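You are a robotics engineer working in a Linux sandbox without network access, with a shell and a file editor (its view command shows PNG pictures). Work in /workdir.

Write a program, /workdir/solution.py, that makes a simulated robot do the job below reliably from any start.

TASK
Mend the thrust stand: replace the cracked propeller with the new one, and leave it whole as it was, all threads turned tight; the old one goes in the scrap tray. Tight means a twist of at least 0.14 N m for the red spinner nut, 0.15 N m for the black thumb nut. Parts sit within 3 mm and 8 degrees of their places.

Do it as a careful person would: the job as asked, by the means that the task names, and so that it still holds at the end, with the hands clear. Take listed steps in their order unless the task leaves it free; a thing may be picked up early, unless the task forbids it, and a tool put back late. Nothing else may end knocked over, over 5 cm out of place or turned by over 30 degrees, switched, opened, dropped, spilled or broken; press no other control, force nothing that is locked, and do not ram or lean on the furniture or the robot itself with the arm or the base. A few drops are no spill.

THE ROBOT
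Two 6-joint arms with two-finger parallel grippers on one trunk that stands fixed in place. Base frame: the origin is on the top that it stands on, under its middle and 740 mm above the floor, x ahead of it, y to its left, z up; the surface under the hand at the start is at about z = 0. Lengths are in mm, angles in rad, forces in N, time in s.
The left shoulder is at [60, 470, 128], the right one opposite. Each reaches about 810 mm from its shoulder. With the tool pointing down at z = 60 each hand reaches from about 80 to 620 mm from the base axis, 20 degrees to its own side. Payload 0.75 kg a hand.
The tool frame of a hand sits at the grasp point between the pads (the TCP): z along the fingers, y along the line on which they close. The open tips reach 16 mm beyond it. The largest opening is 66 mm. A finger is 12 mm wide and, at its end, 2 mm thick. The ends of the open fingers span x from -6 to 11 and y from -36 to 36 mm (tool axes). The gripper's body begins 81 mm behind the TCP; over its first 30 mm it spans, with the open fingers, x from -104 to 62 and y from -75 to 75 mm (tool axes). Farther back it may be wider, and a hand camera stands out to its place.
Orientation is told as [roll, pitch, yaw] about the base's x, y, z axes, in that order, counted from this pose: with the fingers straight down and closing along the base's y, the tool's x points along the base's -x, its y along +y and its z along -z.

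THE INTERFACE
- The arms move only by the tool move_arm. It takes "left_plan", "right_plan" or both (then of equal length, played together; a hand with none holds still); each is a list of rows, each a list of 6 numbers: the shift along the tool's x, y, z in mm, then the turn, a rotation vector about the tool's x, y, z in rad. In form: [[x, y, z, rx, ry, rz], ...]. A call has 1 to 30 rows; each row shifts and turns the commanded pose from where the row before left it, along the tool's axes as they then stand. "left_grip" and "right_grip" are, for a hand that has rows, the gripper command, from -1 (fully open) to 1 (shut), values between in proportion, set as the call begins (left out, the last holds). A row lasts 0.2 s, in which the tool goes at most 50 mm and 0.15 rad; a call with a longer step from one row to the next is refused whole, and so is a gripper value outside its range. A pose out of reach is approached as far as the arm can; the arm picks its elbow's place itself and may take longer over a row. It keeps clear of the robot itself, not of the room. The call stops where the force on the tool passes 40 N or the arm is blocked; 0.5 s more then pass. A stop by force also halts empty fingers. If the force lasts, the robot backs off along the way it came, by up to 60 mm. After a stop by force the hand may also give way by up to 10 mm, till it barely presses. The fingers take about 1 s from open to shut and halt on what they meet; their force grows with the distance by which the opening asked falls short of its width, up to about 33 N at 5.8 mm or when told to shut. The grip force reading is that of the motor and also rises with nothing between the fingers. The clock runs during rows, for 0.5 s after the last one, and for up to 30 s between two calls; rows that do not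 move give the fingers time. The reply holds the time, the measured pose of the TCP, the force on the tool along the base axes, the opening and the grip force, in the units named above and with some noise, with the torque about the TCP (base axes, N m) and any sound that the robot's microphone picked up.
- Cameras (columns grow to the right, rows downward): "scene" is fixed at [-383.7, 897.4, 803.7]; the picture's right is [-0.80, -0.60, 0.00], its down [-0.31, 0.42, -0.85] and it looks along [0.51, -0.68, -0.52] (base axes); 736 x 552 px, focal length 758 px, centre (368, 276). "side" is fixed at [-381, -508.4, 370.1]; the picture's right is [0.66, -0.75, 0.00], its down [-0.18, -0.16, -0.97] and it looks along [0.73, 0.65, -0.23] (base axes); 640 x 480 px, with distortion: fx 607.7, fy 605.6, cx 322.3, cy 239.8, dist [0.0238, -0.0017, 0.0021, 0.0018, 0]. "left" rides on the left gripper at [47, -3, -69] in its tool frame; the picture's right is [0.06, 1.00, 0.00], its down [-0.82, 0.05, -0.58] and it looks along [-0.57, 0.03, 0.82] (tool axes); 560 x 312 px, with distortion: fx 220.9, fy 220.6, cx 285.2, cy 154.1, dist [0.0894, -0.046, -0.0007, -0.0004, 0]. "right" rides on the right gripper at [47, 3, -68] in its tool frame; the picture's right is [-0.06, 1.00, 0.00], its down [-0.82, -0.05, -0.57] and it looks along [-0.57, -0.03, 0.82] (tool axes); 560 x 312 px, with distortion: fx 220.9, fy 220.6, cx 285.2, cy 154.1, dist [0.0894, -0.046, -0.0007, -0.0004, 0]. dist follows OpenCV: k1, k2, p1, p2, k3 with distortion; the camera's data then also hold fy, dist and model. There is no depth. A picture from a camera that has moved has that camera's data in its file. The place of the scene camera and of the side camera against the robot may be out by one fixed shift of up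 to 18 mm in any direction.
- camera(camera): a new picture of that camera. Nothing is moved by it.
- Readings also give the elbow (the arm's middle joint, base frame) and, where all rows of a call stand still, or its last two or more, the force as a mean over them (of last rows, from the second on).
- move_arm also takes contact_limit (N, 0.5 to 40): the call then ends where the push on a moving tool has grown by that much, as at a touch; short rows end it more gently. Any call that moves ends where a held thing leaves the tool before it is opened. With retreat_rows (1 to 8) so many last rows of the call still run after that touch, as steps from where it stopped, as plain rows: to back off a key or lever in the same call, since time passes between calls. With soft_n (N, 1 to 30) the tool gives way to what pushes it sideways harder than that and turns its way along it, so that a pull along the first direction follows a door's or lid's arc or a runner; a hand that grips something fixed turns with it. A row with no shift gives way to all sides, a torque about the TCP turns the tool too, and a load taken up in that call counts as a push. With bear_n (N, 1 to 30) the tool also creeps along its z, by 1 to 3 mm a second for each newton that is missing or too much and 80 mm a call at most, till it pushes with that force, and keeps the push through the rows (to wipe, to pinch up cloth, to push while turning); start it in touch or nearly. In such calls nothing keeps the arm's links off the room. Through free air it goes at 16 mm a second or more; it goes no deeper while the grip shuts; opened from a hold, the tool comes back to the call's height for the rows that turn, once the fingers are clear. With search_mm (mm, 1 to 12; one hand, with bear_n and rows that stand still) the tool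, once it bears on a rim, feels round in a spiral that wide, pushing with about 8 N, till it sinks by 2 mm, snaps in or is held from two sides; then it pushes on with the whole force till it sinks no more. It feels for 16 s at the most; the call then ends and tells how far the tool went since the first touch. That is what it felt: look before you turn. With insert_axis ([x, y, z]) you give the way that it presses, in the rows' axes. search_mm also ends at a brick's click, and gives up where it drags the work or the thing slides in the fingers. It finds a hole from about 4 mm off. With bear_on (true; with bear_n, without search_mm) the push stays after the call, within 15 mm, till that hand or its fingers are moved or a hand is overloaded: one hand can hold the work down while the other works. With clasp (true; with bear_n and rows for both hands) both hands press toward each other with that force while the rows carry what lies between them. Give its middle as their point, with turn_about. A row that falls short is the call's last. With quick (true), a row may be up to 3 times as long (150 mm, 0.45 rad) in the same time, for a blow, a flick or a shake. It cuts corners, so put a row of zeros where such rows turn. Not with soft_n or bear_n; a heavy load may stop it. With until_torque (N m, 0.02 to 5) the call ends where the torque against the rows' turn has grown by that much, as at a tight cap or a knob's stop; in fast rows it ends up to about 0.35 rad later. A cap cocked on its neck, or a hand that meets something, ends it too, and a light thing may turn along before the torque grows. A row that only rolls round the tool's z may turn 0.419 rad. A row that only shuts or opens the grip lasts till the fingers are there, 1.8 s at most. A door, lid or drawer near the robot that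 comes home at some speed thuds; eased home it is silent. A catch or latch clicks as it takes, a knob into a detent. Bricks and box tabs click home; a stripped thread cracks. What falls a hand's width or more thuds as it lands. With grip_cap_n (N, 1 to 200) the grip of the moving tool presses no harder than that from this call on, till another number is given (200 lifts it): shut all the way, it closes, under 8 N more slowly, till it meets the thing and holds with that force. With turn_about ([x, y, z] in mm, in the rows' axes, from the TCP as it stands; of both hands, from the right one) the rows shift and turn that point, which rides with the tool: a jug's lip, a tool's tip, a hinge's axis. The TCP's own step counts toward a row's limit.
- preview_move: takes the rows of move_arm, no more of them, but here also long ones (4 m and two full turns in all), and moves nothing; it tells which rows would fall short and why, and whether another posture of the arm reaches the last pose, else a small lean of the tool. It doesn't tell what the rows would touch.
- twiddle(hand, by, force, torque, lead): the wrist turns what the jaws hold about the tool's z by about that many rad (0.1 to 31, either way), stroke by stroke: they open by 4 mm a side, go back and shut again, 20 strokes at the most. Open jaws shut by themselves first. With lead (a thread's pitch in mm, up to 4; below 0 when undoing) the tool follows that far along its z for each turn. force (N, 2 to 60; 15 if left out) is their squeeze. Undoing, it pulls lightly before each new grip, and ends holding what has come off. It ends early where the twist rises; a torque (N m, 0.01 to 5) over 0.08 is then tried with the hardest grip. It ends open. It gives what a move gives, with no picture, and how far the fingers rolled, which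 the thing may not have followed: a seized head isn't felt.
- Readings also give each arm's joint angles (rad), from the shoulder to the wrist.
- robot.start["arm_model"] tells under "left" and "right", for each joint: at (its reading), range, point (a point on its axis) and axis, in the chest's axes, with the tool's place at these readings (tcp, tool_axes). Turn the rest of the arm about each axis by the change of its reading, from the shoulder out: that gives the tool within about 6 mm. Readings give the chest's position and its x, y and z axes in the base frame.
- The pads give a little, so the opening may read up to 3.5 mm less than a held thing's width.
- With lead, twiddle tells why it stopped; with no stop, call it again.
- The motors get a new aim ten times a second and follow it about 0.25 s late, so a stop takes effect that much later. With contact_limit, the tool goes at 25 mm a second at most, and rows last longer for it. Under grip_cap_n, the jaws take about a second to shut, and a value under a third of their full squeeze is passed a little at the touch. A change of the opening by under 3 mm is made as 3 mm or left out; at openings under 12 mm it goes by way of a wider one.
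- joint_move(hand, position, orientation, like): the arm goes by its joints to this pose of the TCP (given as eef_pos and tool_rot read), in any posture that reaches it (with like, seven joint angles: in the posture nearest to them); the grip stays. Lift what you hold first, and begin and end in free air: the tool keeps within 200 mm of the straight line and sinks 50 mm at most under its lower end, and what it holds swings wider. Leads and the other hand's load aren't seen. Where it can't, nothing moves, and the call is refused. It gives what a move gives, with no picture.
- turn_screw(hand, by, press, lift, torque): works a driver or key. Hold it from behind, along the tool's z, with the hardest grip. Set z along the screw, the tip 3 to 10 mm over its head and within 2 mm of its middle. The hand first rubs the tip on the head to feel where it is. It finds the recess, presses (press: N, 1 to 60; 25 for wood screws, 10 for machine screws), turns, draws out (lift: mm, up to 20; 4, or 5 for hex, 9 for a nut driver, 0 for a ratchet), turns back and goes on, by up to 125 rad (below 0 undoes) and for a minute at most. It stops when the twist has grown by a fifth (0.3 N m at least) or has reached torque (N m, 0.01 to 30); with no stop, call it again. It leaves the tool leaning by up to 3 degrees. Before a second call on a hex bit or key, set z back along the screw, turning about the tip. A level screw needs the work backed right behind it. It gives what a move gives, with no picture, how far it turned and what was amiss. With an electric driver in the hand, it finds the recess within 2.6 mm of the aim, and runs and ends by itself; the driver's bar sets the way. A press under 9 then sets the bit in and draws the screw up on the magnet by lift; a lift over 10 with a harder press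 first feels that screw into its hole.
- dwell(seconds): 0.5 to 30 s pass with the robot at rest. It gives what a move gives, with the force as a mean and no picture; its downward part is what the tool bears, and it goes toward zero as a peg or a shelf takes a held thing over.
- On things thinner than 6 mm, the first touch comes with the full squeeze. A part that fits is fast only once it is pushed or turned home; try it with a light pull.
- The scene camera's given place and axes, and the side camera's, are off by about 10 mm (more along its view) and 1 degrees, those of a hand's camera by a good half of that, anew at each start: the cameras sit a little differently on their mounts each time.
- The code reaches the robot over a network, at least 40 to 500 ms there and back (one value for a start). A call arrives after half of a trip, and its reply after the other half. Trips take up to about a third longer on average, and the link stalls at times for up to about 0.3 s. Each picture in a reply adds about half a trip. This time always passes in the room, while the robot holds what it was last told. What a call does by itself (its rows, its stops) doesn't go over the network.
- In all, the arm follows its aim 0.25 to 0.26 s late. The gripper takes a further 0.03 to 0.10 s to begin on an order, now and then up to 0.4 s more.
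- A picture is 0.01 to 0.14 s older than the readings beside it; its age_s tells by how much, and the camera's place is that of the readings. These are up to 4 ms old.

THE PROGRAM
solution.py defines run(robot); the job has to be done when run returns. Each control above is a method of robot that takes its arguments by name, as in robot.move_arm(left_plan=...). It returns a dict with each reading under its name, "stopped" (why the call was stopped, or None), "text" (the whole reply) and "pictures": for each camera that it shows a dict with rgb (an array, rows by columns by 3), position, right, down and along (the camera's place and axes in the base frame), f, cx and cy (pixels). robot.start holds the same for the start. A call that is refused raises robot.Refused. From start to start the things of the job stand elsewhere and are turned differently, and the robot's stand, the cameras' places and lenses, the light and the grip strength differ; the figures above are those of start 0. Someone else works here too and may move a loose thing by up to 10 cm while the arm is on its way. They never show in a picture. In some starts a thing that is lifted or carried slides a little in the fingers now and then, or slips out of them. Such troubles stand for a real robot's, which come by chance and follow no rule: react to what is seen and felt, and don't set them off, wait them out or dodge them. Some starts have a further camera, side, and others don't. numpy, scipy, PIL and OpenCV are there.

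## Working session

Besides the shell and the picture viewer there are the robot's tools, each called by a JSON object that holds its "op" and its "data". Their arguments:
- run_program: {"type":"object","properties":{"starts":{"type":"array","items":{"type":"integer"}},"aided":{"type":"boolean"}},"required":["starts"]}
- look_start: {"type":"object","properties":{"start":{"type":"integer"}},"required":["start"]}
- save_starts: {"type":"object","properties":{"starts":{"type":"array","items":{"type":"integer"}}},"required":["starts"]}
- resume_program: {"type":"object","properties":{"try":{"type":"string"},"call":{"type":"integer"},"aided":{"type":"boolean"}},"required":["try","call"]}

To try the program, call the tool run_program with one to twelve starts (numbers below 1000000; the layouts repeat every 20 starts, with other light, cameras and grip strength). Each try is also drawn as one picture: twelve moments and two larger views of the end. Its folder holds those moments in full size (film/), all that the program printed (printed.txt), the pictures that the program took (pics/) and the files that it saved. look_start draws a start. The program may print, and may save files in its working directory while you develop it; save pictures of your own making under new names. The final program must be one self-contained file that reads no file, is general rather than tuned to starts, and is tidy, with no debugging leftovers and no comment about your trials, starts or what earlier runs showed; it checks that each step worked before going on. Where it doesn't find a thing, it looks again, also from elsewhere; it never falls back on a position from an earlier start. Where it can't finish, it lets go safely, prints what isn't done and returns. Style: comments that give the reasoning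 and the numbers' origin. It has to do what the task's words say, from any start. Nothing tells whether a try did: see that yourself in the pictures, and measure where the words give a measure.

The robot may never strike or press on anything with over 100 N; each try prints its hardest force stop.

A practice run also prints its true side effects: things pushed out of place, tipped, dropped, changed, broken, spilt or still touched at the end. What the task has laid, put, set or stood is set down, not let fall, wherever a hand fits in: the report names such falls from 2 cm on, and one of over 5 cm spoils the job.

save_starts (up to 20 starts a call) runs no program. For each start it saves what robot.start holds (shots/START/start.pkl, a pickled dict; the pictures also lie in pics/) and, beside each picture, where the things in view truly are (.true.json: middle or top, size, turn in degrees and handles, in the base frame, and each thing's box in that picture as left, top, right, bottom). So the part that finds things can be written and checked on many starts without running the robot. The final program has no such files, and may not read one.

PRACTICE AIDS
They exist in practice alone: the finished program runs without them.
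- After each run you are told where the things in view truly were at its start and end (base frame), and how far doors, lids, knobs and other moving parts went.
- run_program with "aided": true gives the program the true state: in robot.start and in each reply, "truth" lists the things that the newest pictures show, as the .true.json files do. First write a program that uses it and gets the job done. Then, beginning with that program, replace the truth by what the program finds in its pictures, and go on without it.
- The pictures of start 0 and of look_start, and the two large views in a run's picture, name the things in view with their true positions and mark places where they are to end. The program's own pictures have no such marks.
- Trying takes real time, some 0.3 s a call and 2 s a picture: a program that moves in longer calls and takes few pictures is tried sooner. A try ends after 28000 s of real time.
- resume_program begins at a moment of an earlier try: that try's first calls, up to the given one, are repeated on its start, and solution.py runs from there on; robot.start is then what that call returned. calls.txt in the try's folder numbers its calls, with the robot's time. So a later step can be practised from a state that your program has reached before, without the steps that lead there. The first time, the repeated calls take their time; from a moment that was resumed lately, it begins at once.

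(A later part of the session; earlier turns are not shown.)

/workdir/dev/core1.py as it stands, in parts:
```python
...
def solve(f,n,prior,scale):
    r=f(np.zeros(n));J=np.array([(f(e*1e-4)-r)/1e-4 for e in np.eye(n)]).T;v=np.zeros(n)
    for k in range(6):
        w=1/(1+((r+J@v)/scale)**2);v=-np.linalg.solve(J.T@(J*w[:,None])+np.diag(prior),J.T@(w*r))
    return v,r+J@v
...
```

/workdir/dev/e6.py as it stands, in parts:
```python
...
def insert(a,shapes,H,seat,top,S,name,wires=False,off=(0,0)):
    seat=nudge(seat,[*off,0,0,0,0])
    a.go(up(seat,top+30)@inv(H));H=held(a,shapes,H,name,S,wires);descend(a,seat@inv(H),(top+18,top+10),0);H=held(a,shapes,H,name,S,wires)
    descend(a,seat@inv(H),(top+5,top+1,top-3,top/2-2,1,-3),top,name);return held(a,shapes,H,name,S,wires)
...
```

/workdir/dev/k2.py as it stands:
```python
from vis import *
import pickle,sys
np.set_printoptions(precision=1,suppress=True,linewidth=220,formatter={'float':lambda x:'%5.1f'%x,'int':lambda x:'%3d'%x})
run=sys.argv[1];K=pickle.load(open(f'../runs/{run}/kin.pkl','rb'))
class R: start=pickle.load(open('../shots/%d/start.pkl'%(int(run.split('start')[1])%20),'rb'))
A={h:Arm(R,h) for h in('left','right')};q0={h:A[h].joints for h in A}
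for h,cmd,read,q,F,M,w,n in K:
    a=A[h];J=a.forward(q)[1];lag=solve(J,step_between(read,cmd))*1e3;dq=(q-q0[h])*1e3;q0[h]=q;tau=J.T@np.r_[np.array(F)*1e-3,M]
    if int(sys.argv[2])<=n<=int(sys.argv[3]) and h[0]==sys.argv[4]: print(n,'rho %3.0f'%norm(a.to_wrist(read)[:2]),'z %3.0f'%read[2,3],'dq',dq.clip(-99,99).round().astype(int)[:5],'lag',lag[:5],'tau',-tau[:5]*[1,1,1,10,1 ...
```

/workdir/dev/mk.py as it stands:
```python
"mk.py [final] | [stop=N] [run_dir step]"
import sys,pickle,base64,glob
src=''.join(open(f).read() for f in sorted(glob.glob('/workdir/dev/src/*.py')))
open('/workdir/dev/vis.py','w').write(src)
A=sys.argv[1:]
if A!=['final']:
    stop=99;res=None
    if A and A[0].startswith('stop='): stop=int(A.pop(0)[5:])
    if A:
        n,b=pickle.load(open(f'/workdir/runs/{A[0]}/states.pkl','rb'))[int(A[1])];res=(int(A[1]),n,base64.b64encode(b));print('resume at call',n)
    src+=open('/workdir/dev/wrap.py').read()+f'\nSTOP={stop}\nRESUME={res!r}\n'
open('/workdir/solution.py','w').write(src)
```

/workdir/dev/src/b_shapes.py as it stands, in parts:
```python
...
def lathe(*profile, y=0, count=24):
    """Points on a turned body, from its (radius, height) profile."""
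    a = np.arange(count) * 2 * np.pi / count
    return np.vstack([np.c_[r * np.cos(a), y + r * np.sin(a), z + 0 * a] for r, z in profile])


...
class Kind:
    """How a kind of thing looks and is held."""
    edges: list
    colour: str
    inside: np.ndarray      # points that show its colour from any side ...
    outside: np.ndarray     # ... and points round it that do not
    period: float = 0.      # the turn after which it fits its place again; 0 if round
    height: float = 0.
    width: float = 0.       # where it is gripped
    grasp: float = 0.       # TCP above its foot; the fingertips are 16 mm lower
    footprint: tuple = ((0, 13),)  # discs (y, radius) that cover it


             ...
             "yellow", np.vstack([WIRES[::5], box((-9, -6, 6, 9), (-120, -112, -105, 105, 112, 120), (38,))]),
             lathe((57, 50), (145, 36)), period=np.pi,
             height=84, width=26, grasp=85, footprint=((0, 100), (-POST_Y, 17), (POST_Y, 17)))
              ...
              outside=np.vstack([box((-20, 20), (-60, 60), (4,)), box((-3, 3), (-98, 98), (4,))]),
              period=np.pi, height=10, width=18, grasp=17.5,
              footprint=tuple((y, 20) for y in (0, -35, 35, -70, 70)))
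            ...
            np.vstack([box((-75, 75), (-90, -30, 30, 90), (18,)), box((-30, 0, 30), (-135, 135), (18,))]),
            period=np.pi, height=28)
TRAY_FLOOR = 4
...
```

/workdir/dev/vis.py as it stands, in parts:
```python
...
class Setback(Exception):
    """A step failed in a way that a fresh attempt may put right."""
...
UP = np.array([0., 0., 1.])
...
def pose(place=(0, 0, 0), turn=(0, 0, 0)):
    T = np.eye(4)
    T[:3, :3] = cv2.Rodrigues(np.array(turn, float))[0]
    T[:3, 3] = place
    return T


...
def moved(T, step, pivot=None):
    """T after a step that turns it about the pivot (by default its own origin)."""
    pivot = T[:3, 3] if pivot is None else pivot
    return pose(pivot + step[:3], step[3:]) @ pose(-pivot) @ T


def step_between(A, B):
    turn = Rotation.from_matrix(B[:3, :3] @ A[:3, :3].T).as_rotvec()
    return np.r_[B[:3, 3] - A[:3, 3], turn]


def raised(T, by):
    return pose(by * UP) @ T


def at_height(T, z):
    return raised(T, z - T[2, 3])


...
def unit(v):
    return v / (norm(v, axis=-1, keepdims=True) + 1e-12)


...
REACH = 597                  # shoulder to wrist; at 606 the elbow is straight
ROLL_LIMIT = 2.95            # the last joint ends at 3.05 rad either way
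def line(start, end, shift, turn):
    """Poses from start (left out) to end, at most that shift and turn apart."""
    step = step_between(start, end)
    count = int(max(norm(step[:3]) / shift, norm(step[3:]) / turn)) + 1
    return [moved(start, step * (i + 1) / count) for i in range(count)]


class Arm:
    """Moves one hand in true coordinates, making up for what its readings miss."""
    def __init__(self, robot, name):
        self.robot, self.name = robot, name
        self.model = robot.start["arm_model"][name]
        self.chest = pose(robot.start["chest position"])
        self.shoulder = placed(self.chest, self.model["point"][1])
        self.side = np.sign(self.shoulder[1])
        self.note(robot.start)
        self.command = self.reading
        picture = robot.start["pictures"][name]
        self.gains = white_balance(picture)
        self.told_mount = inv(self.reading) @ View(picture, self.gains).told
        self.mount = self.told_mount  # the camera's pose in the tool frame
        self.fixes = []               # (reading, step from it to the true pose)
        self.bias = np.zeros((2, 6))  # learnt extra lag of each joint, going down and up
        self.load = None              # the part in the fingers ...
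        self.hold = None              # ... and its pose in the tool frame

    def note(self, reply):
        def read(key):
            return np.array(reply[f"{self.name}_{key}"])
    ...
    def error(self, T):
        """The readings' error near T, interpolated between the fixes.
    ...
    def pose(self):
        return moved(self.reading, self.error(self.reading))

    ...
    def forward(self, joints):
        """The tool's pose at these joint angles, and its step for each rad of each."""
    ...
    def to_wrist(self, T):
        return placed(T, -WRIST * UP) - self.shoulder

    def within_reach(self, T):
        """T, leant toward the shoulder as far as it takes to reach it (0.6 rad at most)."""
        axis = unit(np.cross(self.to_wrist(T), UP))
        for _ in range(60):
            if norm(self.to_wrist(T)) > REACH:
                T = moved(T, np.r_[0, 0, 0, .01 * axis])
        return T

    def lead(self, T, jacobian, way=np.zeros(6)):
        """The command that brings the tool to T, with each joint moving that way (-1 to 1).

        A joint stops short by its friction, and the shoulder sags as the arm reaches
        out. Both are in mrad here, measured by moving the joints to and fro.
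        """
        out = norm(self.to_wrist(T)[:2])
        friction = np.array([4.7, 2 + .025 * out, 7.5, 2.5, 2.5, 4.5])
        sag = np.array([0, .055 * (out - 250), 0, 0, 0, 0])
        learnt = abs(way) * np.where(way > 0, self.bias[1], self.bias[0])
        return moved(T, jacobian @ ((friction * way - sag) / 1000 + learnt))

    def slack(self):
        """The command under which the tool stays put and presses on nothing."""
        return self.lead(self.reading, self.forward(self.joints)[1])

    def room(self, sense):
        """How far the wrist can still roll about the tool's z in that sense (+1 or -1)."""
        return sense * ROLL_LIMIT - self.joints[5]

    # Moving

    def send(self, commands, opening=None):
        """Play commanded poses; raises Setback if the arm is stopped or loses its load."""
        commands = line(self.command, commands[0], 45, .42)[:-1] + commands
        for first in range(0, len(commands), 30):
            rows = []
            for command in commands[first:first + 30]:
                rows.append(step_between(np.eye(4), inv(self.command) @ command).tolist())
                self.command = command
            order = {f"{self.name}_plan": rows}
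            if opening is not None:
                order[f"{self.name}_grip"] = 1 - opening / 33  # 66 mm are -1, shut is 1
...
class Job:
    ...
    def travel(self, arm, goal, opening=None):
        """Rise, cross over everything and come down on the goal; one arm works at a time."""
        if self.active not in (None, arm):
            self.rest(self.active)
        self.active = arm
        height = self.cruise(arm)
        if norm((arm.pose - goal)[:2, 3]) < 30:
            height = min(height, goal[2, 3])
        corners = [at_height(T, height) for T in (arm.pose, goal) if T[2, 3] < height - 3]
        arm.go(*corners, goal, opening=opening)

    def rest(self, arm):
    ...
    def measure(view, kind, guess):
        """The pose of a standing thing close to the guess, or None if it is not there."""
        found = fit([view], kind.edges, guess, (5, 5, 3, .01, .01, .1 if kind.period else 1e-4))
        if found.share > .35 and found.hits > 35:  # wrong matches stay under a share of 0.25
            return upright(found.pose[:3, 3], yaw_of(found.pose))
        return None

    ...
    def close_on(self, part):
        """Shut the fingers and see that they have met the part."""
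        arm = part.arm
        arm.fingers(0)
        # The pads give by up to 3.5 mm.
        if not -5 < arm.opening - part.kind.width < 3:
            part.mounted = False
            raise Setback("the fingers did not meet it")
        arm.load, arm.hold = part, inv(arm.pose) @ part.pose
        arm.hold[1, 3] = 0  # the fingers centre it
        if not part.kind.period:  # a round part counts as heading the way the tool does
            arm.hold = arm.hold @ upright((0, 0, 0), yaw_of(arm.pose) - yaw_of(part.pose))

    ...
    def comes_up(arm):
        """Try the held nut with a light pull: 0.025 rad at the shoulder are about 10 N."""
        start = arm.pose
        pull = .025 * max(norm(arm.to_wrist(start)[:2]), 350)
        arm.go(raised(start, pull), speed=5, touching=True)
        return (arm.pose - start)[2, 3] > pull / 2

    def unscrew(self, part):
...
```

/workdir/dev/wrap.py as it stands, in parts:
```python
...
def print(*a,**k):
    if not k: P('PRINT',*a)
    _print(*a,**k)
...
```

View /workdir/start0/pics/000_scene.png

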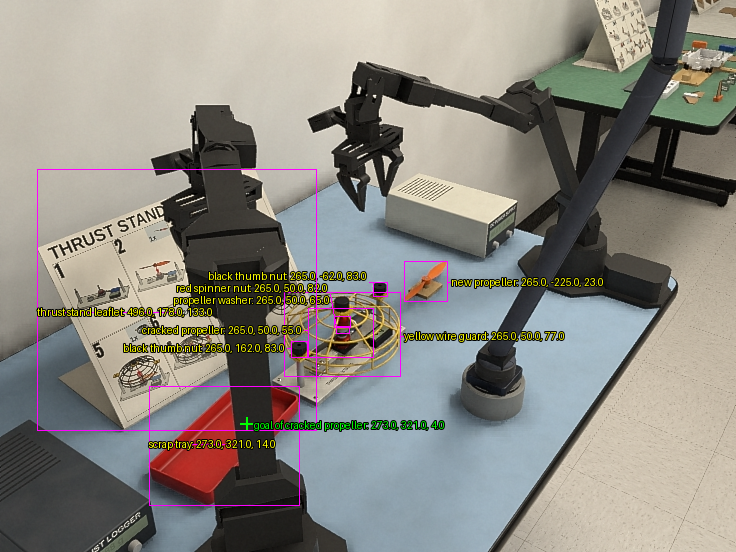

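```bash
cd /workdir/dev; export OMP_NUM_THREADS=1 OPENBLAS_NUM_THREADS=1; python -c "
import pickle,numpy as np
np.set_printoptions(precision=1,suppress=True,linewidth=220,formatter={'float':lambda x:'%5.1f'%x})
for o in pickle.load(open('../runs/016_start20/o.pkl','rb')): print(o[0],'%5.1f'%o[1],o[2],o[3][:3],o[4])
"; python k2.py 014_start20 30 110 r; sed -n 1,200p ../runs/014_start20/calls.txt | cut -c1-200 | sed -n 60,75p
```

```text
probe   6.0 [ -0.9  13.9  -3.2   8.4   8.0   2.4] [ -1.3   0.2  -5.1] [0.9, 0.3, 1.0]
probe   9.9 [  3.0  11.7   2.9   4.3   3.7  -0.4] [ -2.3  -0.1  -6.0] [0.8, -0.4, 1.1]
probe  13.9 [  1.8  11.4  -3.2   3.1   4.4   1.5] [ -1.2   0.8  -4.0] [0.3, -1.0, 0.1]
probe  17.9 [  2.6  13.5  -7.0   2.8  12.5   7.4] [ -1.7   0.3  -3.8] [0.8, -0.2, 0.3]
probe  21.8 [  4.7  12.2  -0.3  -1.0   5.8   6.8] [ -1.9   0.1  -5.2] [1.1, 0.3, -0.3]
probe  25.8 [ -0.8  10.6  -2.0   3.1   4.1   1.9] [ -0.2   0.2  -4.0] [0.6, -0.4, 0.4]
probe  29.8 [  2.0  13.9  -2.5   0.5   8.9   0.1] [ -1.1  -0.2  -5.3] [0.1, -0.3, 1.0]
probe  33.7 [  2.8  11.7  -2.4  -1.1   9.3   1.0] [ -1.2  -0.4  -4.4] [0.4, 0.1, 0.8]
dwell  38.3 [  2.8  11.2  -3.3  -2.4   8.2   1.0] [ -0.8  -0.1  -3.9] [0.6, -0.5, 0.3]
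dwell  42.9 [  1.2  10.7  -4.9  -0.7   8.7  -0.7] [ -0.4   0.0  -3.2] [0.5, -0.3, 0.1]
dwell  47.4 [  1.4   9.3  -4.5  -2.0   7.2  -0.3] [ -0.2   0.1  -2.7] [-0.3, -0.6, 0.3]
dwell  52.0 [  0.8   8.5  -4.3  -1.4   5.9   0.9] [  0.0   0.2  -2.4] [0.1, -0.8, 0.4]
dwell  56.5 [  0.3   8.6  -5.8  -1.4   7.3   0.5] [  0.2   0.2  -2.0] [0.3, -0.1, 0.2]
still  58.1 [  0.3   8.5  -6.0  -1.4   7.6   0.5] [  0.2   0.2  -1.9] [0.9, -0.4, 0.3]
still  59.6 [  0.1   8.7  -6.2  -1.4   7.6   0.3] [  0.3   0.2  -1.9] [-1.0, 0.6, -0.8]
still  61.2 [ -0.8   9.0  -7.7  -1.4   8.8  -0.6] [  0.7   0.2  -1.6] [0.5, -0.5, 0.6]
still  62.8 [ -1.3   7.8  -6.2  -0.7   6.7  -1.2] [  0.8   0.2  -1.5] [-0.1, -0.9, 0.7]
still  64.3 [ -1.3   7.7  -6.5  -0.7   7.0  -1.2] [  0.8   0.2  -1.4] [0.1, -0.6, -0.8]
probe  68.5 [  2.8  14.2  -7.3  -1.3  11.7   6.0] [ -0.9   0.3  -4.0] [0.0, 0.8, 0.9]
probe  72.5 [  2.1  15.7  -4.9  -2.3  10.6   7.4] [ -0.5  -0.1  -5.4] [-0.1, 0.1, 0.1]
roll   75.6 [  0.9   0.5  -0.4  -1.3  -4.5 -22.0] [  0.2   1.0  -0.1] [-1.5, -0.9, 0.0]
probe  79.4 [  5.6   3.2   5.6   1.9   1.3  -3.6] [ -3.1  -0.4  -3.1] [0.3, -0.1, 0.6]
probe  83.3 [  8.5   3.1   5.5  -0.0  -2.3  -5.5] [ -3.7   0.6  -3.0] [0.9, 0.3, 0.5]
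roll   86.5 [  0.3   1.1  -2.2   1.0   2.8 -32.8] [ -0.3   0.1   0.2] [-0.7, -0.1, 0.7]
probe  90.2 [  6.6   3.8   0.2  -1.0   5.2  -4.3] [ -2.8   0.0  -1.7] [-0.6, 0.3, 1.8]
probe  94.2 [  1.9   3.0   2.3  -4.1   0.7  -9.6] [ -0.2  -0.5  -2.0] [-0.3, 0.6, 1.2]
roll   97.3 [ -0.2  -3.1  -0.8   0.5   1.9 -24.2] [ -0.1  -0.3   1.6] [-0.2, -0.4, 0.6]
probe 101.3 [  3.9  -0.3   6.8   4.8   1.5  -6.6] [ -3.1  -0.9  -1.9] [0.4, 0.4, 1.4]
probe 105.2 [  5.2   1.0   3.1   1.6   3.7  -5.9] [ -2.9  -0.5  -1.4] [-0.1, -0.4, 0.8]
30 rho 205 z 202 dq [-99 -99  99  99  90] lag [  8.6  14.3  -5.6 -14.2   3.3] tau [ -0.0   0.1  -0.2  -1.0  -0.9] dz -1.3
36 rho 493 z 173 dq [ 99  99 -99 -12  89] lag [  2.8  11.8 -14.5   0.2   2.9] tau [ -0.1  -0.2  -1.0  -0.9  -7.5] dz -1.5
38 rho 421 z 173 dq [-72 -99  99   2 -99] lag [ -3.3   2.3  -9.4   0.4   7.9] tau [  0.2  -0.1   0.3   0.3   2.8] dz 1.8
40 rho 296 z 118 dq [-99 -99  99  -5 -99] lag [ -0.7  12.9  -1.8  -7.7   3.1] tau [ -0.2   0.1   0.3  -1.3   1.1] dz -3.4
42 rho 296 z 117 dq [  0   0   2   0  -6] lag [ -0.4  -2.6  -1.8   0.5   4.7] tau [  0.0   0.0   0.6   0.7   4.0] dz 1.3
43 rho 292 z 153 dq [  0 -52 -71   1  99] lag [  0.7   8.1 -18.5  -2.4   9.0] tau [ -0.0  -0.5  -0.8  -0.4  -1.5] dz 3.0
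44 rho 455 z 147 dq [ 99  99 -99  -7  99] lag [  2.0   9.2  -1.5  -4.6   2.4] tau [  0.1   0.6   0.5   0.1   0.8] dz -3.8
46 rho 455 z 127 dq [  0  11  54  -1 -68] lag [ -2.3  11.4   1.0  -2.0   3.9] tau [ -0.3   0.1  -0.2  -1.9  -1.8] dz -5.5
48 rho 456 z 112 dq [ -3  14  24   5 -35] lag [ -3.0   8.1   1.5  -0.2   2.8] tau [  0.2   0.2   0.0   0.3  -0.3] dz -4.2
49 rho 457 z 104 dq [  0  10  14   0 -21] lag [  5.5   7.6   6.8  -4.0  -2.0] tau [  0.2   0.6   0.5   0.3   0.5] dz -5.5
50 rho 457 z 104 dq [  0   0   0   0  -1] lag [ -0.0 -11.6  -0.4   0.0   0.6] tau [  0.1  -0.0   0.7  -0.2   5.2] dz 5.4
51 rho 457 z 104 dq [  0   0   0  -2  -2] lag [ -0.3 -10.1  -2.1   1.0   4.5] tau [ -0.2  -0.4   0.5  -0.3   5.4] dz 5.2
52 rho 457 z  96 dq [  0   7  14   0 -19] lag [  3.3   9.4   3.8  -1.9   2.2] tau [ -0.0   0.6   0.6  -0.3   1.6] dz -5.4
53 rho 457 z  96 dq [  2   0   2  -3  -2] lag [ -1.3 -12.2   0.4   3.5  -0.8] tau [ -0.5   0.5   0.6  -1.5   2.7] dz 5.5
54 rho 455 z  97 dq [ -2  -5   5   1  -7] lag [  1.2  -7.6  -5.8   0.6   7.9] tau [ -0.3  -3.8  -1.8  -2.3   4.9] dz 5.2
55 rho 455 z  99 dq [  0   0  -3   0  10] lag [  1.3 -35.3 -24.8  -2.9  26.6] tau [  0.1 -10.5  -5.2   1.1  12.1] dz 23.3
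56 rho 453 z 105 dq [  0 -16   0   4  -3] lag [ -0.1   3.1  -1.1  -1.9   2.4] tau [  0.4   0.7   0.9   1.7   3.2] dz -1.1
57 rho 453 z 105 dq [  0   0   0  -2  -2] lag [ -0.6   2.9  -0.9   0.3   4.8] tau [ -0.1   0.3   0.7  -0.2   4.1] dz -1.1
58 rho 457 z  99 dq [  2  19  -7   0  12] lag [  6.0  10.8  -6.3  -4.4  -1.9] tau [  0.2   0.1  -0.7   0.1  -5.3] dz -3.1
59 rho 457 z  99 dq [  0   0   0  -2   0] lag [ -0.4 -10.9  -0.7   2.9   1.9] tau [  0.2   0.0   1.0   1.7   7.0] dz 5.2
60 rho 456 z 100 dq [  0  -2   0  -1  -1] lag [ -0.6 -10.4  -2.3   3.3   4.1] tau [ -0.2  -1.0   0.4   0.4   7.2] dz 5.5
61 rho 457 z 102 dq [  0   0  -9   1  19] lag [  1.5 -35.0 -19.7  -2.5  15.7] tau [  0.7 -10.6  -5.3   3.1  11.6] dz 21.7
62 rho 455 z 109 dq [  0 -13  -3   2  -2] lag [  0.0   2.9   2.3  -2.5   2.3] tau [  0.1   0.4   0.4   0.7   0.8] dz -2.0
63 rho 455 z 109 dq [  0   0   1  -2   0] lag [ -0.4   2.3   1.0   1.8   1.1] tau [  0.5   0.5   0.5   2.1   1.1] dz -1.4
64 rho 457 z  99 dq [  0  13  13   6 -17] lag [  3.1  11.0   4.4  -3.5  -0.9] tau [  0.1   0.8   0.3   0.8  -1.7] dz -6.3
65 rho 457 z  98 dq [ -4   2   0   0   0] lag [  2.3 -12.7  -0.6   2.5   0.4] tau [  0.2   0.3   0.5   2.9   3.4] dz 6.0
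66 rho 456 z  99 dq [  0  -2   0   0   0] lag [  3.1 -10.4  -4.5   0.5   3.5] tau [  0.3  -2.4  -0.3   1.3   8.6] dz 6.1
67 rho 457 z 100 dq [  0   0  -6   0  12] lag [  0.6 -37.2 -19.3  -0.5  19.2] tau [ -0.0 -11.5  -5.4   0.5  14.9] dz 22.6
68 rho 454 z 111 dq [  0 -19  -8  -2   3] lag [ -0.4   7.5   7.6   2.7  -4.5] tau [  0.5   0.3   0.3   2.1   0.3] dz -5.7
69 rho 454 z 109 dq [  0   2   5   2  -1] lag [  0.2   5.6   2.4   0.5  -0.5] tau [  0.1  -0.0  -0.4   0.6  -3.3] dz -3.3
70 rho 457 z 100 dq [  4  17   5  -9 -11] lag [  3.8  11.5   6.4   0.8  -3.8] tau [ -0.1   0.2   0.1   0.3   0.2] dz -7.1
71 rho 457 z 100 dq [  0   0   0   2   0] lag [  0.8 -11.5  -0.9  -2.0   0.6] tau [ -0.3   0.2   0.9  -1.2   6.3] dz 5.5
72 rho 456 z 100 dq [  0  -1  -2   0   2] lag [  1.3 -10.6  -3.4  -1.7   4.3] tau [  0.1  -1.4   0.1   0.6   8.0] dz 5.9
73 rho 457 z 103 dq [  0   0  -7   0  14] lag [  1.1 -35.8 -20.1  -0.2  18.7] tau [  0.2 -11.2  -5.7   1.1  11.9] dz 22.3
74 rho 454 z 112 dq [  0 -18  -3  -2   0] lag [  0.0   6.4   4.8   1.7  -0.5] tau [  0.1   0.3   0.3   0.1   0.3] dz -4.4
75 rho 454 z 111 dq [  0   0   2   5   5] lag [  0.2   7.0   1.4  -3.0  -5.7] tau [ -0.2  -0.2  -0.4  -0.5  -1.7] dz -3.6
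76 rho 457 z  99 dq [  0  21  12   0 -16] lag [  1.4  10.6   0.3  -1.0  -3.6] tau [ -0.2  -0.3  -0.8  -1.2  -4.6] dz -4.9
77 rho 458 z 101 dq [  0   2 -12  -3   6] lag [ -1.4   7.9  -1.2   1.0  -8.8] tau [  0.4  -0.5  -0.9   1.2  -4.2] dz -3.3
78 rho 458 z 101 dq [  0   0   0   1  -2] lag [  0.3 -11.3  -0.2  -0.4   2.0] tau [ -0.4   0.1   0.8  -0.1   6.3] dz 5.3
79 rho 458 z 102 dq [  0  -2   0  -3   0] lag [  0.5 -11.1  -0.4   2.4   2.8] tau [ -0.4  -0.8   0.7  -0.1   9.3] dz 5.2
80 rho 458 z 104 dq [  0   0  -9   0  17] lag [  1.1 -34.4 -21.3  -1.4  17.7] tau [  0.1 -11.1  -5.3   0.6  14.2] dz 22.0
81 rho 456 z 113 dq [  0 -15  -4  -2   2] lag [ -0.9   4.3   5.9   3.3  -2.0] tau [  0.4   0.6   0.8   1.6   2.8] dz -3.7
82 rho 456 z 113 dq [  0   0   0   4   7] lag [ -0.2   5.1   3.1  -0.2  -6.9] tau [ -0.2  -0.1  -0.3  -0.8  -2.1] dz -3.2
83 rho 456 z 104 dq [  0   8  18   5 -24] lag [  0.3  13.1   7.7   0.7  -8.7] tau [  0.3   0.0   0.0   1.2  -0.3] dz -8.2
84 rho 457 z 102 dq [  0   4   0   0  -2] lag [ -1.3  12.2   7.7  -6.2  -8.0] tau [ -0.1   0.4   0.3  -1.1  -0.2] dz -7.8
85 rho 456 z 102 dq [ -2   0   2  -2  -4] lag [  0.7 -10.4  -2.6   1.6   4.0] tau [ -0.3  -0.4   1.5   0.1  13.4] dz 5.5
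86 rho 456 z 102 dq [  0   0  -2  -2   4] lag [  1.3 -10.3  -3.3   2.9   4.5] tau [  0.2  -1.6  -0.1   2.2   7.3] dz 5.7
87 rho 458 z 106 dq [  0   0 -12   0  23] lag [  0.1 -36.6 -15.6  -1.4  11.3] tau [ -0.1 -11.3  -5.9   0.0  10.9] dz 21.3
88 rho 455 z 117 dq [  0 -19 -11   0  10] lag [ -0.1   7.7  10.0   2.2  -9.2] tau [  0.1   0.2  -0.3   0.3  -2.6] dz -6.5
89 rho 455 z 117 dq [  2   1   0   4   2] lag [  0.3   7.5   8.0  -2.0 -11.0] tau [  0.3   0.1   0.2   1.2   1.3] dz -5.8
90 rho 457 z 105 dq [  0  18  12  -2 -28] lag [  5.7  12.5  13.9  -6.5 -11.2] tau [ -0.1   0.6   0.6  -0.4   1.0] dz -9.8
91 rho 458 z 104 dq [  0   1   2   0  -2] lag [  5.6  11.3  13.4  -7.1  -9.9] tau [ -0.2   0.2   0.2  -1.7   0.3] dz -9.1
92 rho 457 z 102 dq [  0   0   5  -2  -2] lag [  5.8  -4.6   8.3  -5.4  -7.7] tau [  0.5  -0.1   0.6   1.4   5.1] dz -0.3
93 rho 457 z 102 dq [  0   0   0  -1   0] lag [ -0.3 -11.0  -0.7   1.0   0.4] tau [  0.4  -1.4  -0.1   1.4   5.5] dz 5.2
94 rho 457 z 105 dq [ -4  -5  -3   3   7] lag [  3.1  -8.0   1.0  -1.7  -4.8] tau [ -0.4  -0.9  -0.0  -1.3   4.5] dz 3.4
95 rho 455 z 124 dq [  2 -19 -32   0  46] lag [  0.0 -12.5   0.9  -2.1 -10.7] tau [ -0.1  -0.8  -0.6   0.1  -1.2] dz 5.5
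96 rho 453 z 135 dq [  0 -14 -15   0  21] lag [ -0.1 -12.7  -2.6  -0.1  -6.9] tau [  0.1  -0.9  -0.6   0.4   0.1] dz 6.7
97 rho 456 z 135 dq [  0   9 -12   2  15] lag [ -2.1   9.5   2.3  -1.4 -10.7] tau [ -0.3  -0.2  -0.6  -1.7  -3.8] dz -5.0
98 rho 456 z 134 dq [  0   0  -2   0   2] lag [ -1.5   9.3   2.3  -1.8 -10.7] tau [  0.2  -0.2  -1.0   1.0  -6.9] dz -4.9
100 rho 446 z 159 dq [ 21 -47 -12  -5  44] lag [ -0.0  -0.0  -0.0   0.0  -0.0] tau [ -0.1   0.2   1.1  -1.1   7.6] dz 0.0
102 rho 446 z 160 dq [  3  -2   1  -6  10] lag [ -3.9   2.9  -2.0   5.4  -8.8] tau [ -0.1  -0.5  -0.4   0.1   0.1] dz -0.7
103 rho 378 z  58 dq [ 99 -99  99  -7 -99] lag [  0.0  26.5  -1.4  13.4  -7.9] tau [ -0.1   0.0  -0.2  -0.0  -1.2] dz -9.8
105 rho 378 z  44 dq [ -4  23  18   9 -42] lag [ -8.0  26.5   1.1  13.1  -5.1] tau [  0.1   0.3   0.2   0.4  -0.2] dz -10.4
106 rho 377 z  49 dq [  4 -13   1 -12   5] lag [ -3.6   5.9   0.2  11.2  -5.7] tau [  0.1  -0.1   0.7   0.7   4.8] dz -2.3
107 rho 372 z  91 dq [  8 -78 -48  -9  99] lag [ -3.8   9.7 -14.6  11.7  -0.9] tau [  0.4  -0.7  -0.4   1.4   0.9] dz 0.4
108 rho 372 z 127 dq [ 46 -44 -72  14  99] lag [ -5.2  26.3 -15.3  13.8  -1.3] tau [  0.0  -0.7  -0.9   0.4  -2.1] dz -5.5
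110 rho 199 z 203 dq [-99 -99  99  24  99] lag [  3.3  25.6  -6.2  -6.8  -0.6] tau [ -0.0  -0.2  -0.4  -0.7  -0.7] dz -3.3
60 78.2 s move_arm
61 79.6 s move_arm
62 80.9 s move_arm
63 84.5 s move_arm
64 85.7 s move_arm
65 87.0 s move_arm
66 90.6 s move_arm
67 91.9 s move_arm
68 93.3 s move_arm
69 96.9 s move_arm
70 98.0 s move_arm
71 99.4 s move_arm
72 103.0 s move_arm
73 104.3 s move_arm
74 105.7 s move_arm
75 109.2 s move_arm
```

```bash
cd /workdir/dev; export OMP_NUM_THREADS=1 OPENBLAS_NUM_THREADS=1; cp -r src src_v1; python - <<'EOF'
import re
p='src/d_arm.py';s=open(p).read()
s=s.replace("""        self.bias = np.zeros((2, 6))  # learnt extra lag of each joint, going down and up
""","")
s=s.replace("""        self.side = np.sign(self.shoulder[1])
""","""        self.side = np.sign(self.shoulder[1])
        self.roll_sign = np.sign(np.dot(self.model["axis"][6], self.model["tool_axes"][2]))
""")
s=s.replace("""        self.command = self.reading
        picture""","""        self.command = self.reading   # where the tool would rest without friction
        picture""")
i=s.index("    def within_reach")
s=s[:i]+'''    def within_reach(self, T):
        """T, leant toward the shoulder as far as it takes to reach it (0.6 rad at most)."""
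        axis = unit(np.cross(self.to_wrist(T), UP))
        for _ in range(60):
            if norm(self.to_wrist(T)) < REACH:
                return T
            T = moved(T, np.r_[0, 0, 0, .01 * axis])
        raise Setback("it is out of reach")

    def lead(self, T, jacobian, way):
        """The command that brings the tool to T, with each joint moving that way (-1 to 1).

        A joint stops short by its friction, which at the shoulder grows as the arm
        reaches out. The mrad here were measured by moving the joints to and fro.
        """
        friction = np.array([3.7, 2 + .021 * norm(self.to_wrist(T)[:2]), 5.5, 2.5, 2, 5.5])
        return moved(T, jacobian @ (friction * way / 1000))

    def room(self, sense):
        """The roll about the tool's z that takes the wrist to one end (+1, -1) or its middle (0)."""
        return sense * ROLL_LIMIT - self.roll_sign * self.joints[5]

    # Moving

    def send(self, commands, opening=None, turn=.14):
        """Play commanded poses; raises Setback if the arm is stopped or loses its load."""
        commands = [T for start, end in zip([self.command] + commands, commands)
                    for T in line(start, end, 45, turn)]
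        for first in range(0, len(commands), 30):
            rows = []
            for command in commands[first:first + 30]:
                rows.append(step_between(np.eye(4), inv(self.command) @ command).tolist())
                self.command = command
            order = {f"{self.name}_plan": rows}
            if opening is not None:
                order[f"{self.name}_grip"] = 1 - opening / 33  # 66 mm are -1, shut is 1
            reply = self.robot.move_arm(**order)
            self.note(reply)
            if reply["stopped"] or "measured one" in reply["text"] or "out of reach" in reply["text"]:
                self.command = self.reading  # the robot has dropped the command, too
            if self.load and self.opening < self.load.kind.width / 2:
                part, self.load = self.load, None
                part.pose = self.pose @ self.hold
                raise Setback("it slipped out of the fingers")
            if reply["stopped"]:
                raise Setback(reply["stopped"])

    def plan(self, targets, speed):
        """Commands for straight lines through the targets, and the joint angles at their end."""
        joints, way, commands = self.joints, np.zeros(6), []
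        offset = step_between(self.forward(joints)[0], self.reading)
        for start, end in zip([self.reading] + targets, targets):
            for T in line(start, end, speed, .1):
                before = joints
                for _ in range(2):  # Newton steps
                    model, jacobian = self.forward(joints)
                    joints = joints + solve(jacobian, step_between(moved(model, offset), T)).clip(-.3, .3)
                way = np.clip(way + (joints - before) / .001, -1, 1)
                commands.append(self.lead(T, jacobian, way))
            commands.append(commands[-1])  # lets the arm catch up
        return commands, joints

    def go(self, *goals, speed=25, opening=None, touching=False):
        """Move the tool through true poses, by speed mm a row."""
        targets = [self.within_reach(moved(goal, -self.error(goal))) for goal in goals]
        commands, joints = self.plan(targets, speed)
        if abs(joints[5]) > ROLL_LIMIT + .07:  # the short way round would hit the wrist's stop
            self.roll(self.room(0))
            commands, joints = self.plan(targets, speed)
        self.send(commands, opening)
        if not touching:  # half of a miss in free air is put down to sag, half to chance
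            self.command = moved(self.command, step_between(targets[-1], self.reading) / 2)

    def settle(self, goal, within=1.):
        """Go to the goal, and correct up to twice if the tool rests beside it."""
        for _ in range(3):
            if norm((self.pose - goal)[:3, 3] * (1, 1, .5)) < within:
                return
            self.go(goal, speed=6)

    def roll(self, by, advance=0.):
        """Roll about the tool's z, which may take 0.419 rad a row, and advance along it."""
        self.send([self.command @ pose(share * advance * UP, share * by * UP) for share in (.5, 1)], turn=.41)

    def relax(self):
        """Stop pressing or pulling."""
        self.send([self.reading] * 2)

    def fingers(self, opening):
        """Open or shut where the tool stands; the four rows cover a late start."""
        self.load = None
        self.send([self.reading] * 4, opening)


'''
open(p,'w').write(s)

p='src/e_job.py';s=open(p).read()
s=s.replace("""        corners = [at_height(T, height) for T in (arm.pose, goal) if T[2, 3] < height - 3]
        arm.go(*corners, goal, opening=opening)
""","""        if arm.pose[2, 3] < height - 3:
            arm.go(at_height(arm.pose, height))
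        arm.go(*[at_height(goal, height)] * int(goal[2, 3] < height - 3), goal, opening=opening)
""")
s=s.replace("""        if found.share > .35 and found.hits > 35:  # wrong matches stay under a share of 0.25
""","""        if found.share > kind.share and found.hits > 35:
""")
s=s.replace("""            part.mounted = False
            raise Setback("the fingers did not meet it")""","""            part.mounted &= arm.opening > part.kind.width / 2  # else there is only the bare pin
            raise Setback("the fingers did not meet it")""")
s=s.replace('''        """Try the held nut with a light pull: 0.025 rad at the shoulder are about 10 N."""
        start = arm.pose
        pull = .025 * max(norm(arm.to_wrist(start)[:2]), 350)
        arm.go(raised(start, pull), speed=5, touching=True)
        return (arm.pose - start)[2, 3] > pull / 2
''','''        """Try the held nut with a light pull; the arm gives about 1.6 N for each mm it is held back."""
        start = arm.pose
        arm.go(raised(start, 9), speed=5, touching=True)
        if (arm.pose - start)[2, 3] > 5:  # a fast nut lets the hand rise by 3 mm at most
            return True
        arm.relax()
        return False
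''')
open(p,'w').write(s)

p='src/b_shapes.py';s=open(p).read()
s=s.replace("""    period: float = 0.  ""","""    share: float = .65      # of its edges that must be found; clutter gives under 0.55
    period: float = 0.  """)
s=s.replace("""lathe((57, 50), (145, 36)), period=np.pi,""","""lathe((57, 50), (145, 36)), share=.35, period=np.pi,""")
s=s.replace("""              period=np.pi, height=10,""","""              share=.42, period=np.pi, height=10,""")
s=s.replace("""            period=np.pi, height=28)""","""            share=.45, period=np.pi, height=28)""")
open(p,'w').write(s)
EOF
python mk.py; python - <<'EOF'
import sys;sys.path.insert(0,'/workdir/dev')
from vis import *
import pickle
class R: start=pickle.load(open('/workdir/shots/0/start.pkl','rb'))
for h in('left','right'):
    a=Arm(R,h);print(a.roll_sign,a.joints,a.model['range'],a.model['axis'][6],a.model['tool_axes'])
EOF
```

```text
-1.0 [0.675 0.012 1.426 0.002 1.724 0.672] [[-3.05433, 3.05433], [-1.81514, 1.22173], [0.0, 0.0], [0.03491, 3.10669], [-3.05433, 3.05433], [-1.8326, 2.19911], [-3.05433, 3.05433]] [0.0181, -0.0133, 0.9997] [[-0.9998, 0.0035, 0.0174], [0.0038, 0.9999, 0.0132], [-0.0173, 0.0133, -0.9998]]
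1.0 [1.079 0.48  0.754 0.002 1.929 1.068] [[-3.05433, 3.05433], [-1.81514, 1.22173], [0.0, 0.0], [0.03491, 3.10669], [-3.05433, 3.05433], [-1.8326, 2.19911], [-3.05433, 3.05433]] [-0.0117, -0.0184, -0.9998] [[-0.9999, -0.0093, 0.0111], [-0.0095, 0.9998, -0.0183], [-0.0109, -0.0184, -0.9998]]
```

```bash
cd /workdir/dev; python - <<'EOF'
p='src/d_arm.py';s=open(p).read()
s=s.replace("""            self.command = moved(self.command, step_between(targets[-1], self.reading) / 2)
""","""            most = np.repeat((6, .03), 3)  # a larger one means that something was in the way
            self.command = moved(self.command, step_between(targets[-1], self.reading).clip(-most, most) / 2)
""")
open(p,'w').write(s)
EOF
python mk.py
```

```text
(no output)
```

{"op": "run_program", "data": {"starts": [20,21,22], "aided": true}}

```text
start 20: the program ran to its end; ended at 322 s after 209 calls; force stops 0; side effects: ts guard is still touched; picture: runs/017_start20/film.png
truly, at the start (base frame, mm): new propeller middle [265.0, -225.0, 23.0], turned -86.0 degrees; propeller washer middle [265.0, 50.0, 65.0], turned -90.0 degrees; yellow wire guard middle [265.0, 50.0, 77.0], turned -90.0 degrees; red spinner nut middle [265.0, 50.0, 82.0], turned -90.0 degrees; black thumb nut middle [265.0, 162.0, 83.0], turned -90.0 degrees; black thumb nut middle [265.0, -62.0, 83.0], turned -90.0 degrees; cracked propeller middle [265.0, 50.0, 55.0], turned -90.0 degrees; scrap top [273.0, 321.0, 4.0], turned -82.0 degrees; thrust stand leaflet middle [496.0, 178.0, 133.0], turned -95.0 degrees; scrap tray middle [273.0, 321.0, 14.0], turned -82.0 degrees
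truly, at the end (base frame, mm): new propeller middle [265.0, -225.0, 23.0], turned -86.0 degrees; propeller washer middle [265.0, 50.0, 65.0], turned -90.0 degrees; yellow wire guard middle [63.0, 140.0, 147.0], turned -91.0 degrees; red spinner nut middle [265.0, 50.0, 82.0], turned -90.0 degrees; black thumb nut middle [178.0, 309.0, 9.0], turned -26.0 degrees; black thumb nut middle [162.0, -102.0, 9.0], turned -116.0 degrees; cracked propeller middle [265.0, 50.0, 55.0], turned -90.0 degrees; scrap top [273.0, 321.0, 4.0], turned -82.0 degrees; bench power supply middle [350.0, -470.0, 45.0], turned -90.0 degrees; scrap tray middle [273.0, 321.0, 14.0], turned -82.0 degrees; thrust stand leaflet middle [496.0, 178.0, 133.0], turned -95.0 degrees
Traceback (most recent call last):
  File "solution.py", line 1261, in run
    _run(RB)
    ~~~~^^^^
  File "solution.py", line 1168, in run
    job.move(part, deliver)
    ~~~~~~~~^^^^^^^^^^^^^^^
  File "solution.py", line 1200, in g
    r=f(*a,**k)
  File "solution.py", line 1138, in move
    return deliver(part)
  File "solution.py", line 1200, in g
    r=f(*a,**k)
  File "solution.py", line 877, in park
    self.choose_spot(part)
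    ~~~~~~~~~~~~~~~~^^^^^^
  File "solution.py", line 1200, in g
    r=f(*a,**k)
  File "solution.py", line 870, in choose_spot
    raise GiveUp(f"there is no room to put the {part.name} down")
<run_path>.GiveUp: there is no room to put the guard down

end 209 321.6 real 464

start 21: the program ran to its end; ended at 402 s after 216 calls; force stops 0; side effects: ts guard is still touched; picture: runs/017_start21/film.png
truly, at the start (base frame, mm): new propeller middle [315.0, -375.0, 23.0], turned -86.0 degrees; propeller washer middle [315.0, -100.0, 65.0], turned -90.0 degrees; yellow wire guard middle [315.0, -100.0, 77.0], turned -90.0 degrees; red spinner nut middle [315.0, -100.0, 82.0], turned -90.0 degrees; black thumb nut middle [315.0, 12.0, 83.0], turned -90.0 degrees; black thumb nut middle [315.0, -212.0, 83.0], turned -90.0 degrees; cracked propeller middle [315.0, -100.0, 55.0], turned -90.0 degrees; scrap top [229.0, 219.0, 4.0], turned -83.0 degrees; scrap tray middle [229.0, 219.0, 14.0], turned -83.0 degrees; thrust stand leaflet middle [558.0, -150.0, 133.0], turned -94.0 degrees
truly, at the end (base frame, mm): new propeller middle [315.0, -375.0, 23.0], turned -86.0 degrees; propeller washer middle [315.0, -100.0, 65.0], turned -90.0 degrees; yellow wire guard middle [48.0, -244.0, 149.0], turned -90.0 degrees; red spinner nut middle [315.0, -100.0, 82.0], turned -90.0 degrees; black thumb nut middle [212.0, 47.0, 9.0], turned 1.0 degrees; black thumb nut middle [217.0, -248.0, 9.0], turned -112.0 degrees; cracked propeller middle [315.0, -100.0, 55.0], turned -90.0 degrees; scrap top [229.0, 219.0, 4.0], turned -83.0 degrees; scrap tray middle [229.0, 219.0, 14.0], turned -83.0 degrees
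Traceback (most recent call last):
  File "solution.py", line 1261, in run
    _run(RB)
    ~~~~^^^^
  File "solution.py", line 1168, in run
    job.move(part, deliver)
    ~~~~~~~~^^^^^^^^^^^^^^^
  File "solution.py", line 1200, in g
    r=f(*a,**k)
  File "solution.py", line 1138, in move
    return deliver(part)
  File "solution.py", line 1200, in g
    r=f(*a,**k)
  File "solution.py", line 877, in park
    self.choose_spot(part)
    ~~~~~~~~~~~~~~~~^^^^^^
  File "solution.py", line 1200, in g
    r=f(*a,**k)
  File "solution.py", line 870, in choose_spot
    raise GiveUp(f"there is no room to put the {part.name} down")
<run_path>.GiveUp: there is no room to put the guard down

end 216 401.6 real 540

start 22: the program ran to its end; ended at 45 s after 39 calls; force stops 0; side effects: none; picture: runs/017_start22/film.png
truly, at the start (base frame, mm): new propeller middle [265.0, -325.0, 23.0], turned -86.0 degrees; propeller washer middle [265.0, -50.0, 65.0], turned -90.0 degrees; yellow wire guard middle [265.0, -50.0, 77.0], turned -90.0 degrees; red spinner nut middle [265.0, -50.0, 82.0], turned -90.0 degrees; black thumb nut middle [265.0, 62.0, 83.0], turned -90.0 degrees; black thumb nut middle [265.0, -162.0, 83.0], turned -90.0 degrees; cracked propeller middle [265.0, -50.0, 55.0], turned -90.0 degrees; scrap top [173.0, 258.0, 4.0], turned -70.0 degrees; thrust stand leaflet middle [576.0, -44.0, 133.0], turned -103.0 degrees; scrap tray middle [173.0, 258.0, 14.0], turned -70.0 degrees; bench power supply middle [350.0, -570.0, 45.0], turned -90.0 degrees
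truly, at the end (base frame, mm): new propeller middle [265.0, -325.0, 23.0], turned -86.0 degrees; propeller washer middle [265.0, -50.0, 65.0], turned -90.0 degrees; yellow wire guard middle [265.0, -50.0, 77.0], turned -90.0 degrees; red spinner nut middle [265.0, -50.0, 82.0], turned -90.0 degrees; black thumb nut middle [265.0, 62.0, 83.0], turned -90.0 degrees; black thumb nut middle [265.0, -162.0, 83.0], turned -90.0 degrees; cracked propeller middle [265.0, -50.0, 55.0], turned -90.0 degrees; scrap top [173.0, 258.0, 4.0], turned -70.0 degrees; scrap tray middle [173.0, 258.0, 14.0], turned -70.0 degrees; thrust stand leaflet middle [576.0, -44.0, 133.0], turned -103.0 degrees; bench power supply middle [350.0, -570.0, 45.0], turned -90.0 degrees
  File "solution.py", line 716, in look_round
    self.find(self.new)
    ~~~~~~~~~^^^^^^^^^^
  File "solution.py", line 1200, in g
    r=f(*a,**k)
  File "solution.py", line 812, in find
    self.travel(arm, viewpoint, None if arm.load else 66)
    ~~~~~~~~~~~^^^^^^^^^^^^^^^^^^^^^^^^^^^^^^^^^^^^^^^^^^
  File "solution.py", line 684, in travel
    arm.go(*[at_height(goal, height)] * int(goal[2, 3] < height - 3), goal, opening=opening)
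    ~~~~~~^^^^^^^^^^^^^^^^^^^^^^^^^^^^^^^^^^^^^^^^^^^^^^^^^^^^^^^^^^^^^^^^^^^^^^^^^^^^^^^^^^
  File "solution.py", line 1200, in g
    r=f(*a,**k)
  File "solution.py", line 595, in go
    targets = [self.within_reach(moved(goal, -self.error(goal))) for goal in goals]
               ~~~~~~~~~~~~~~~~~^^^^^^^^^^^^^^^^^^^^^^^^^^^^^^^^
  File "solution.py", line 538, in within_reach
    raise Setback("it is out of reach")
<run_path>.Setback: it is out of reach

end 39 44.6 real 53
```

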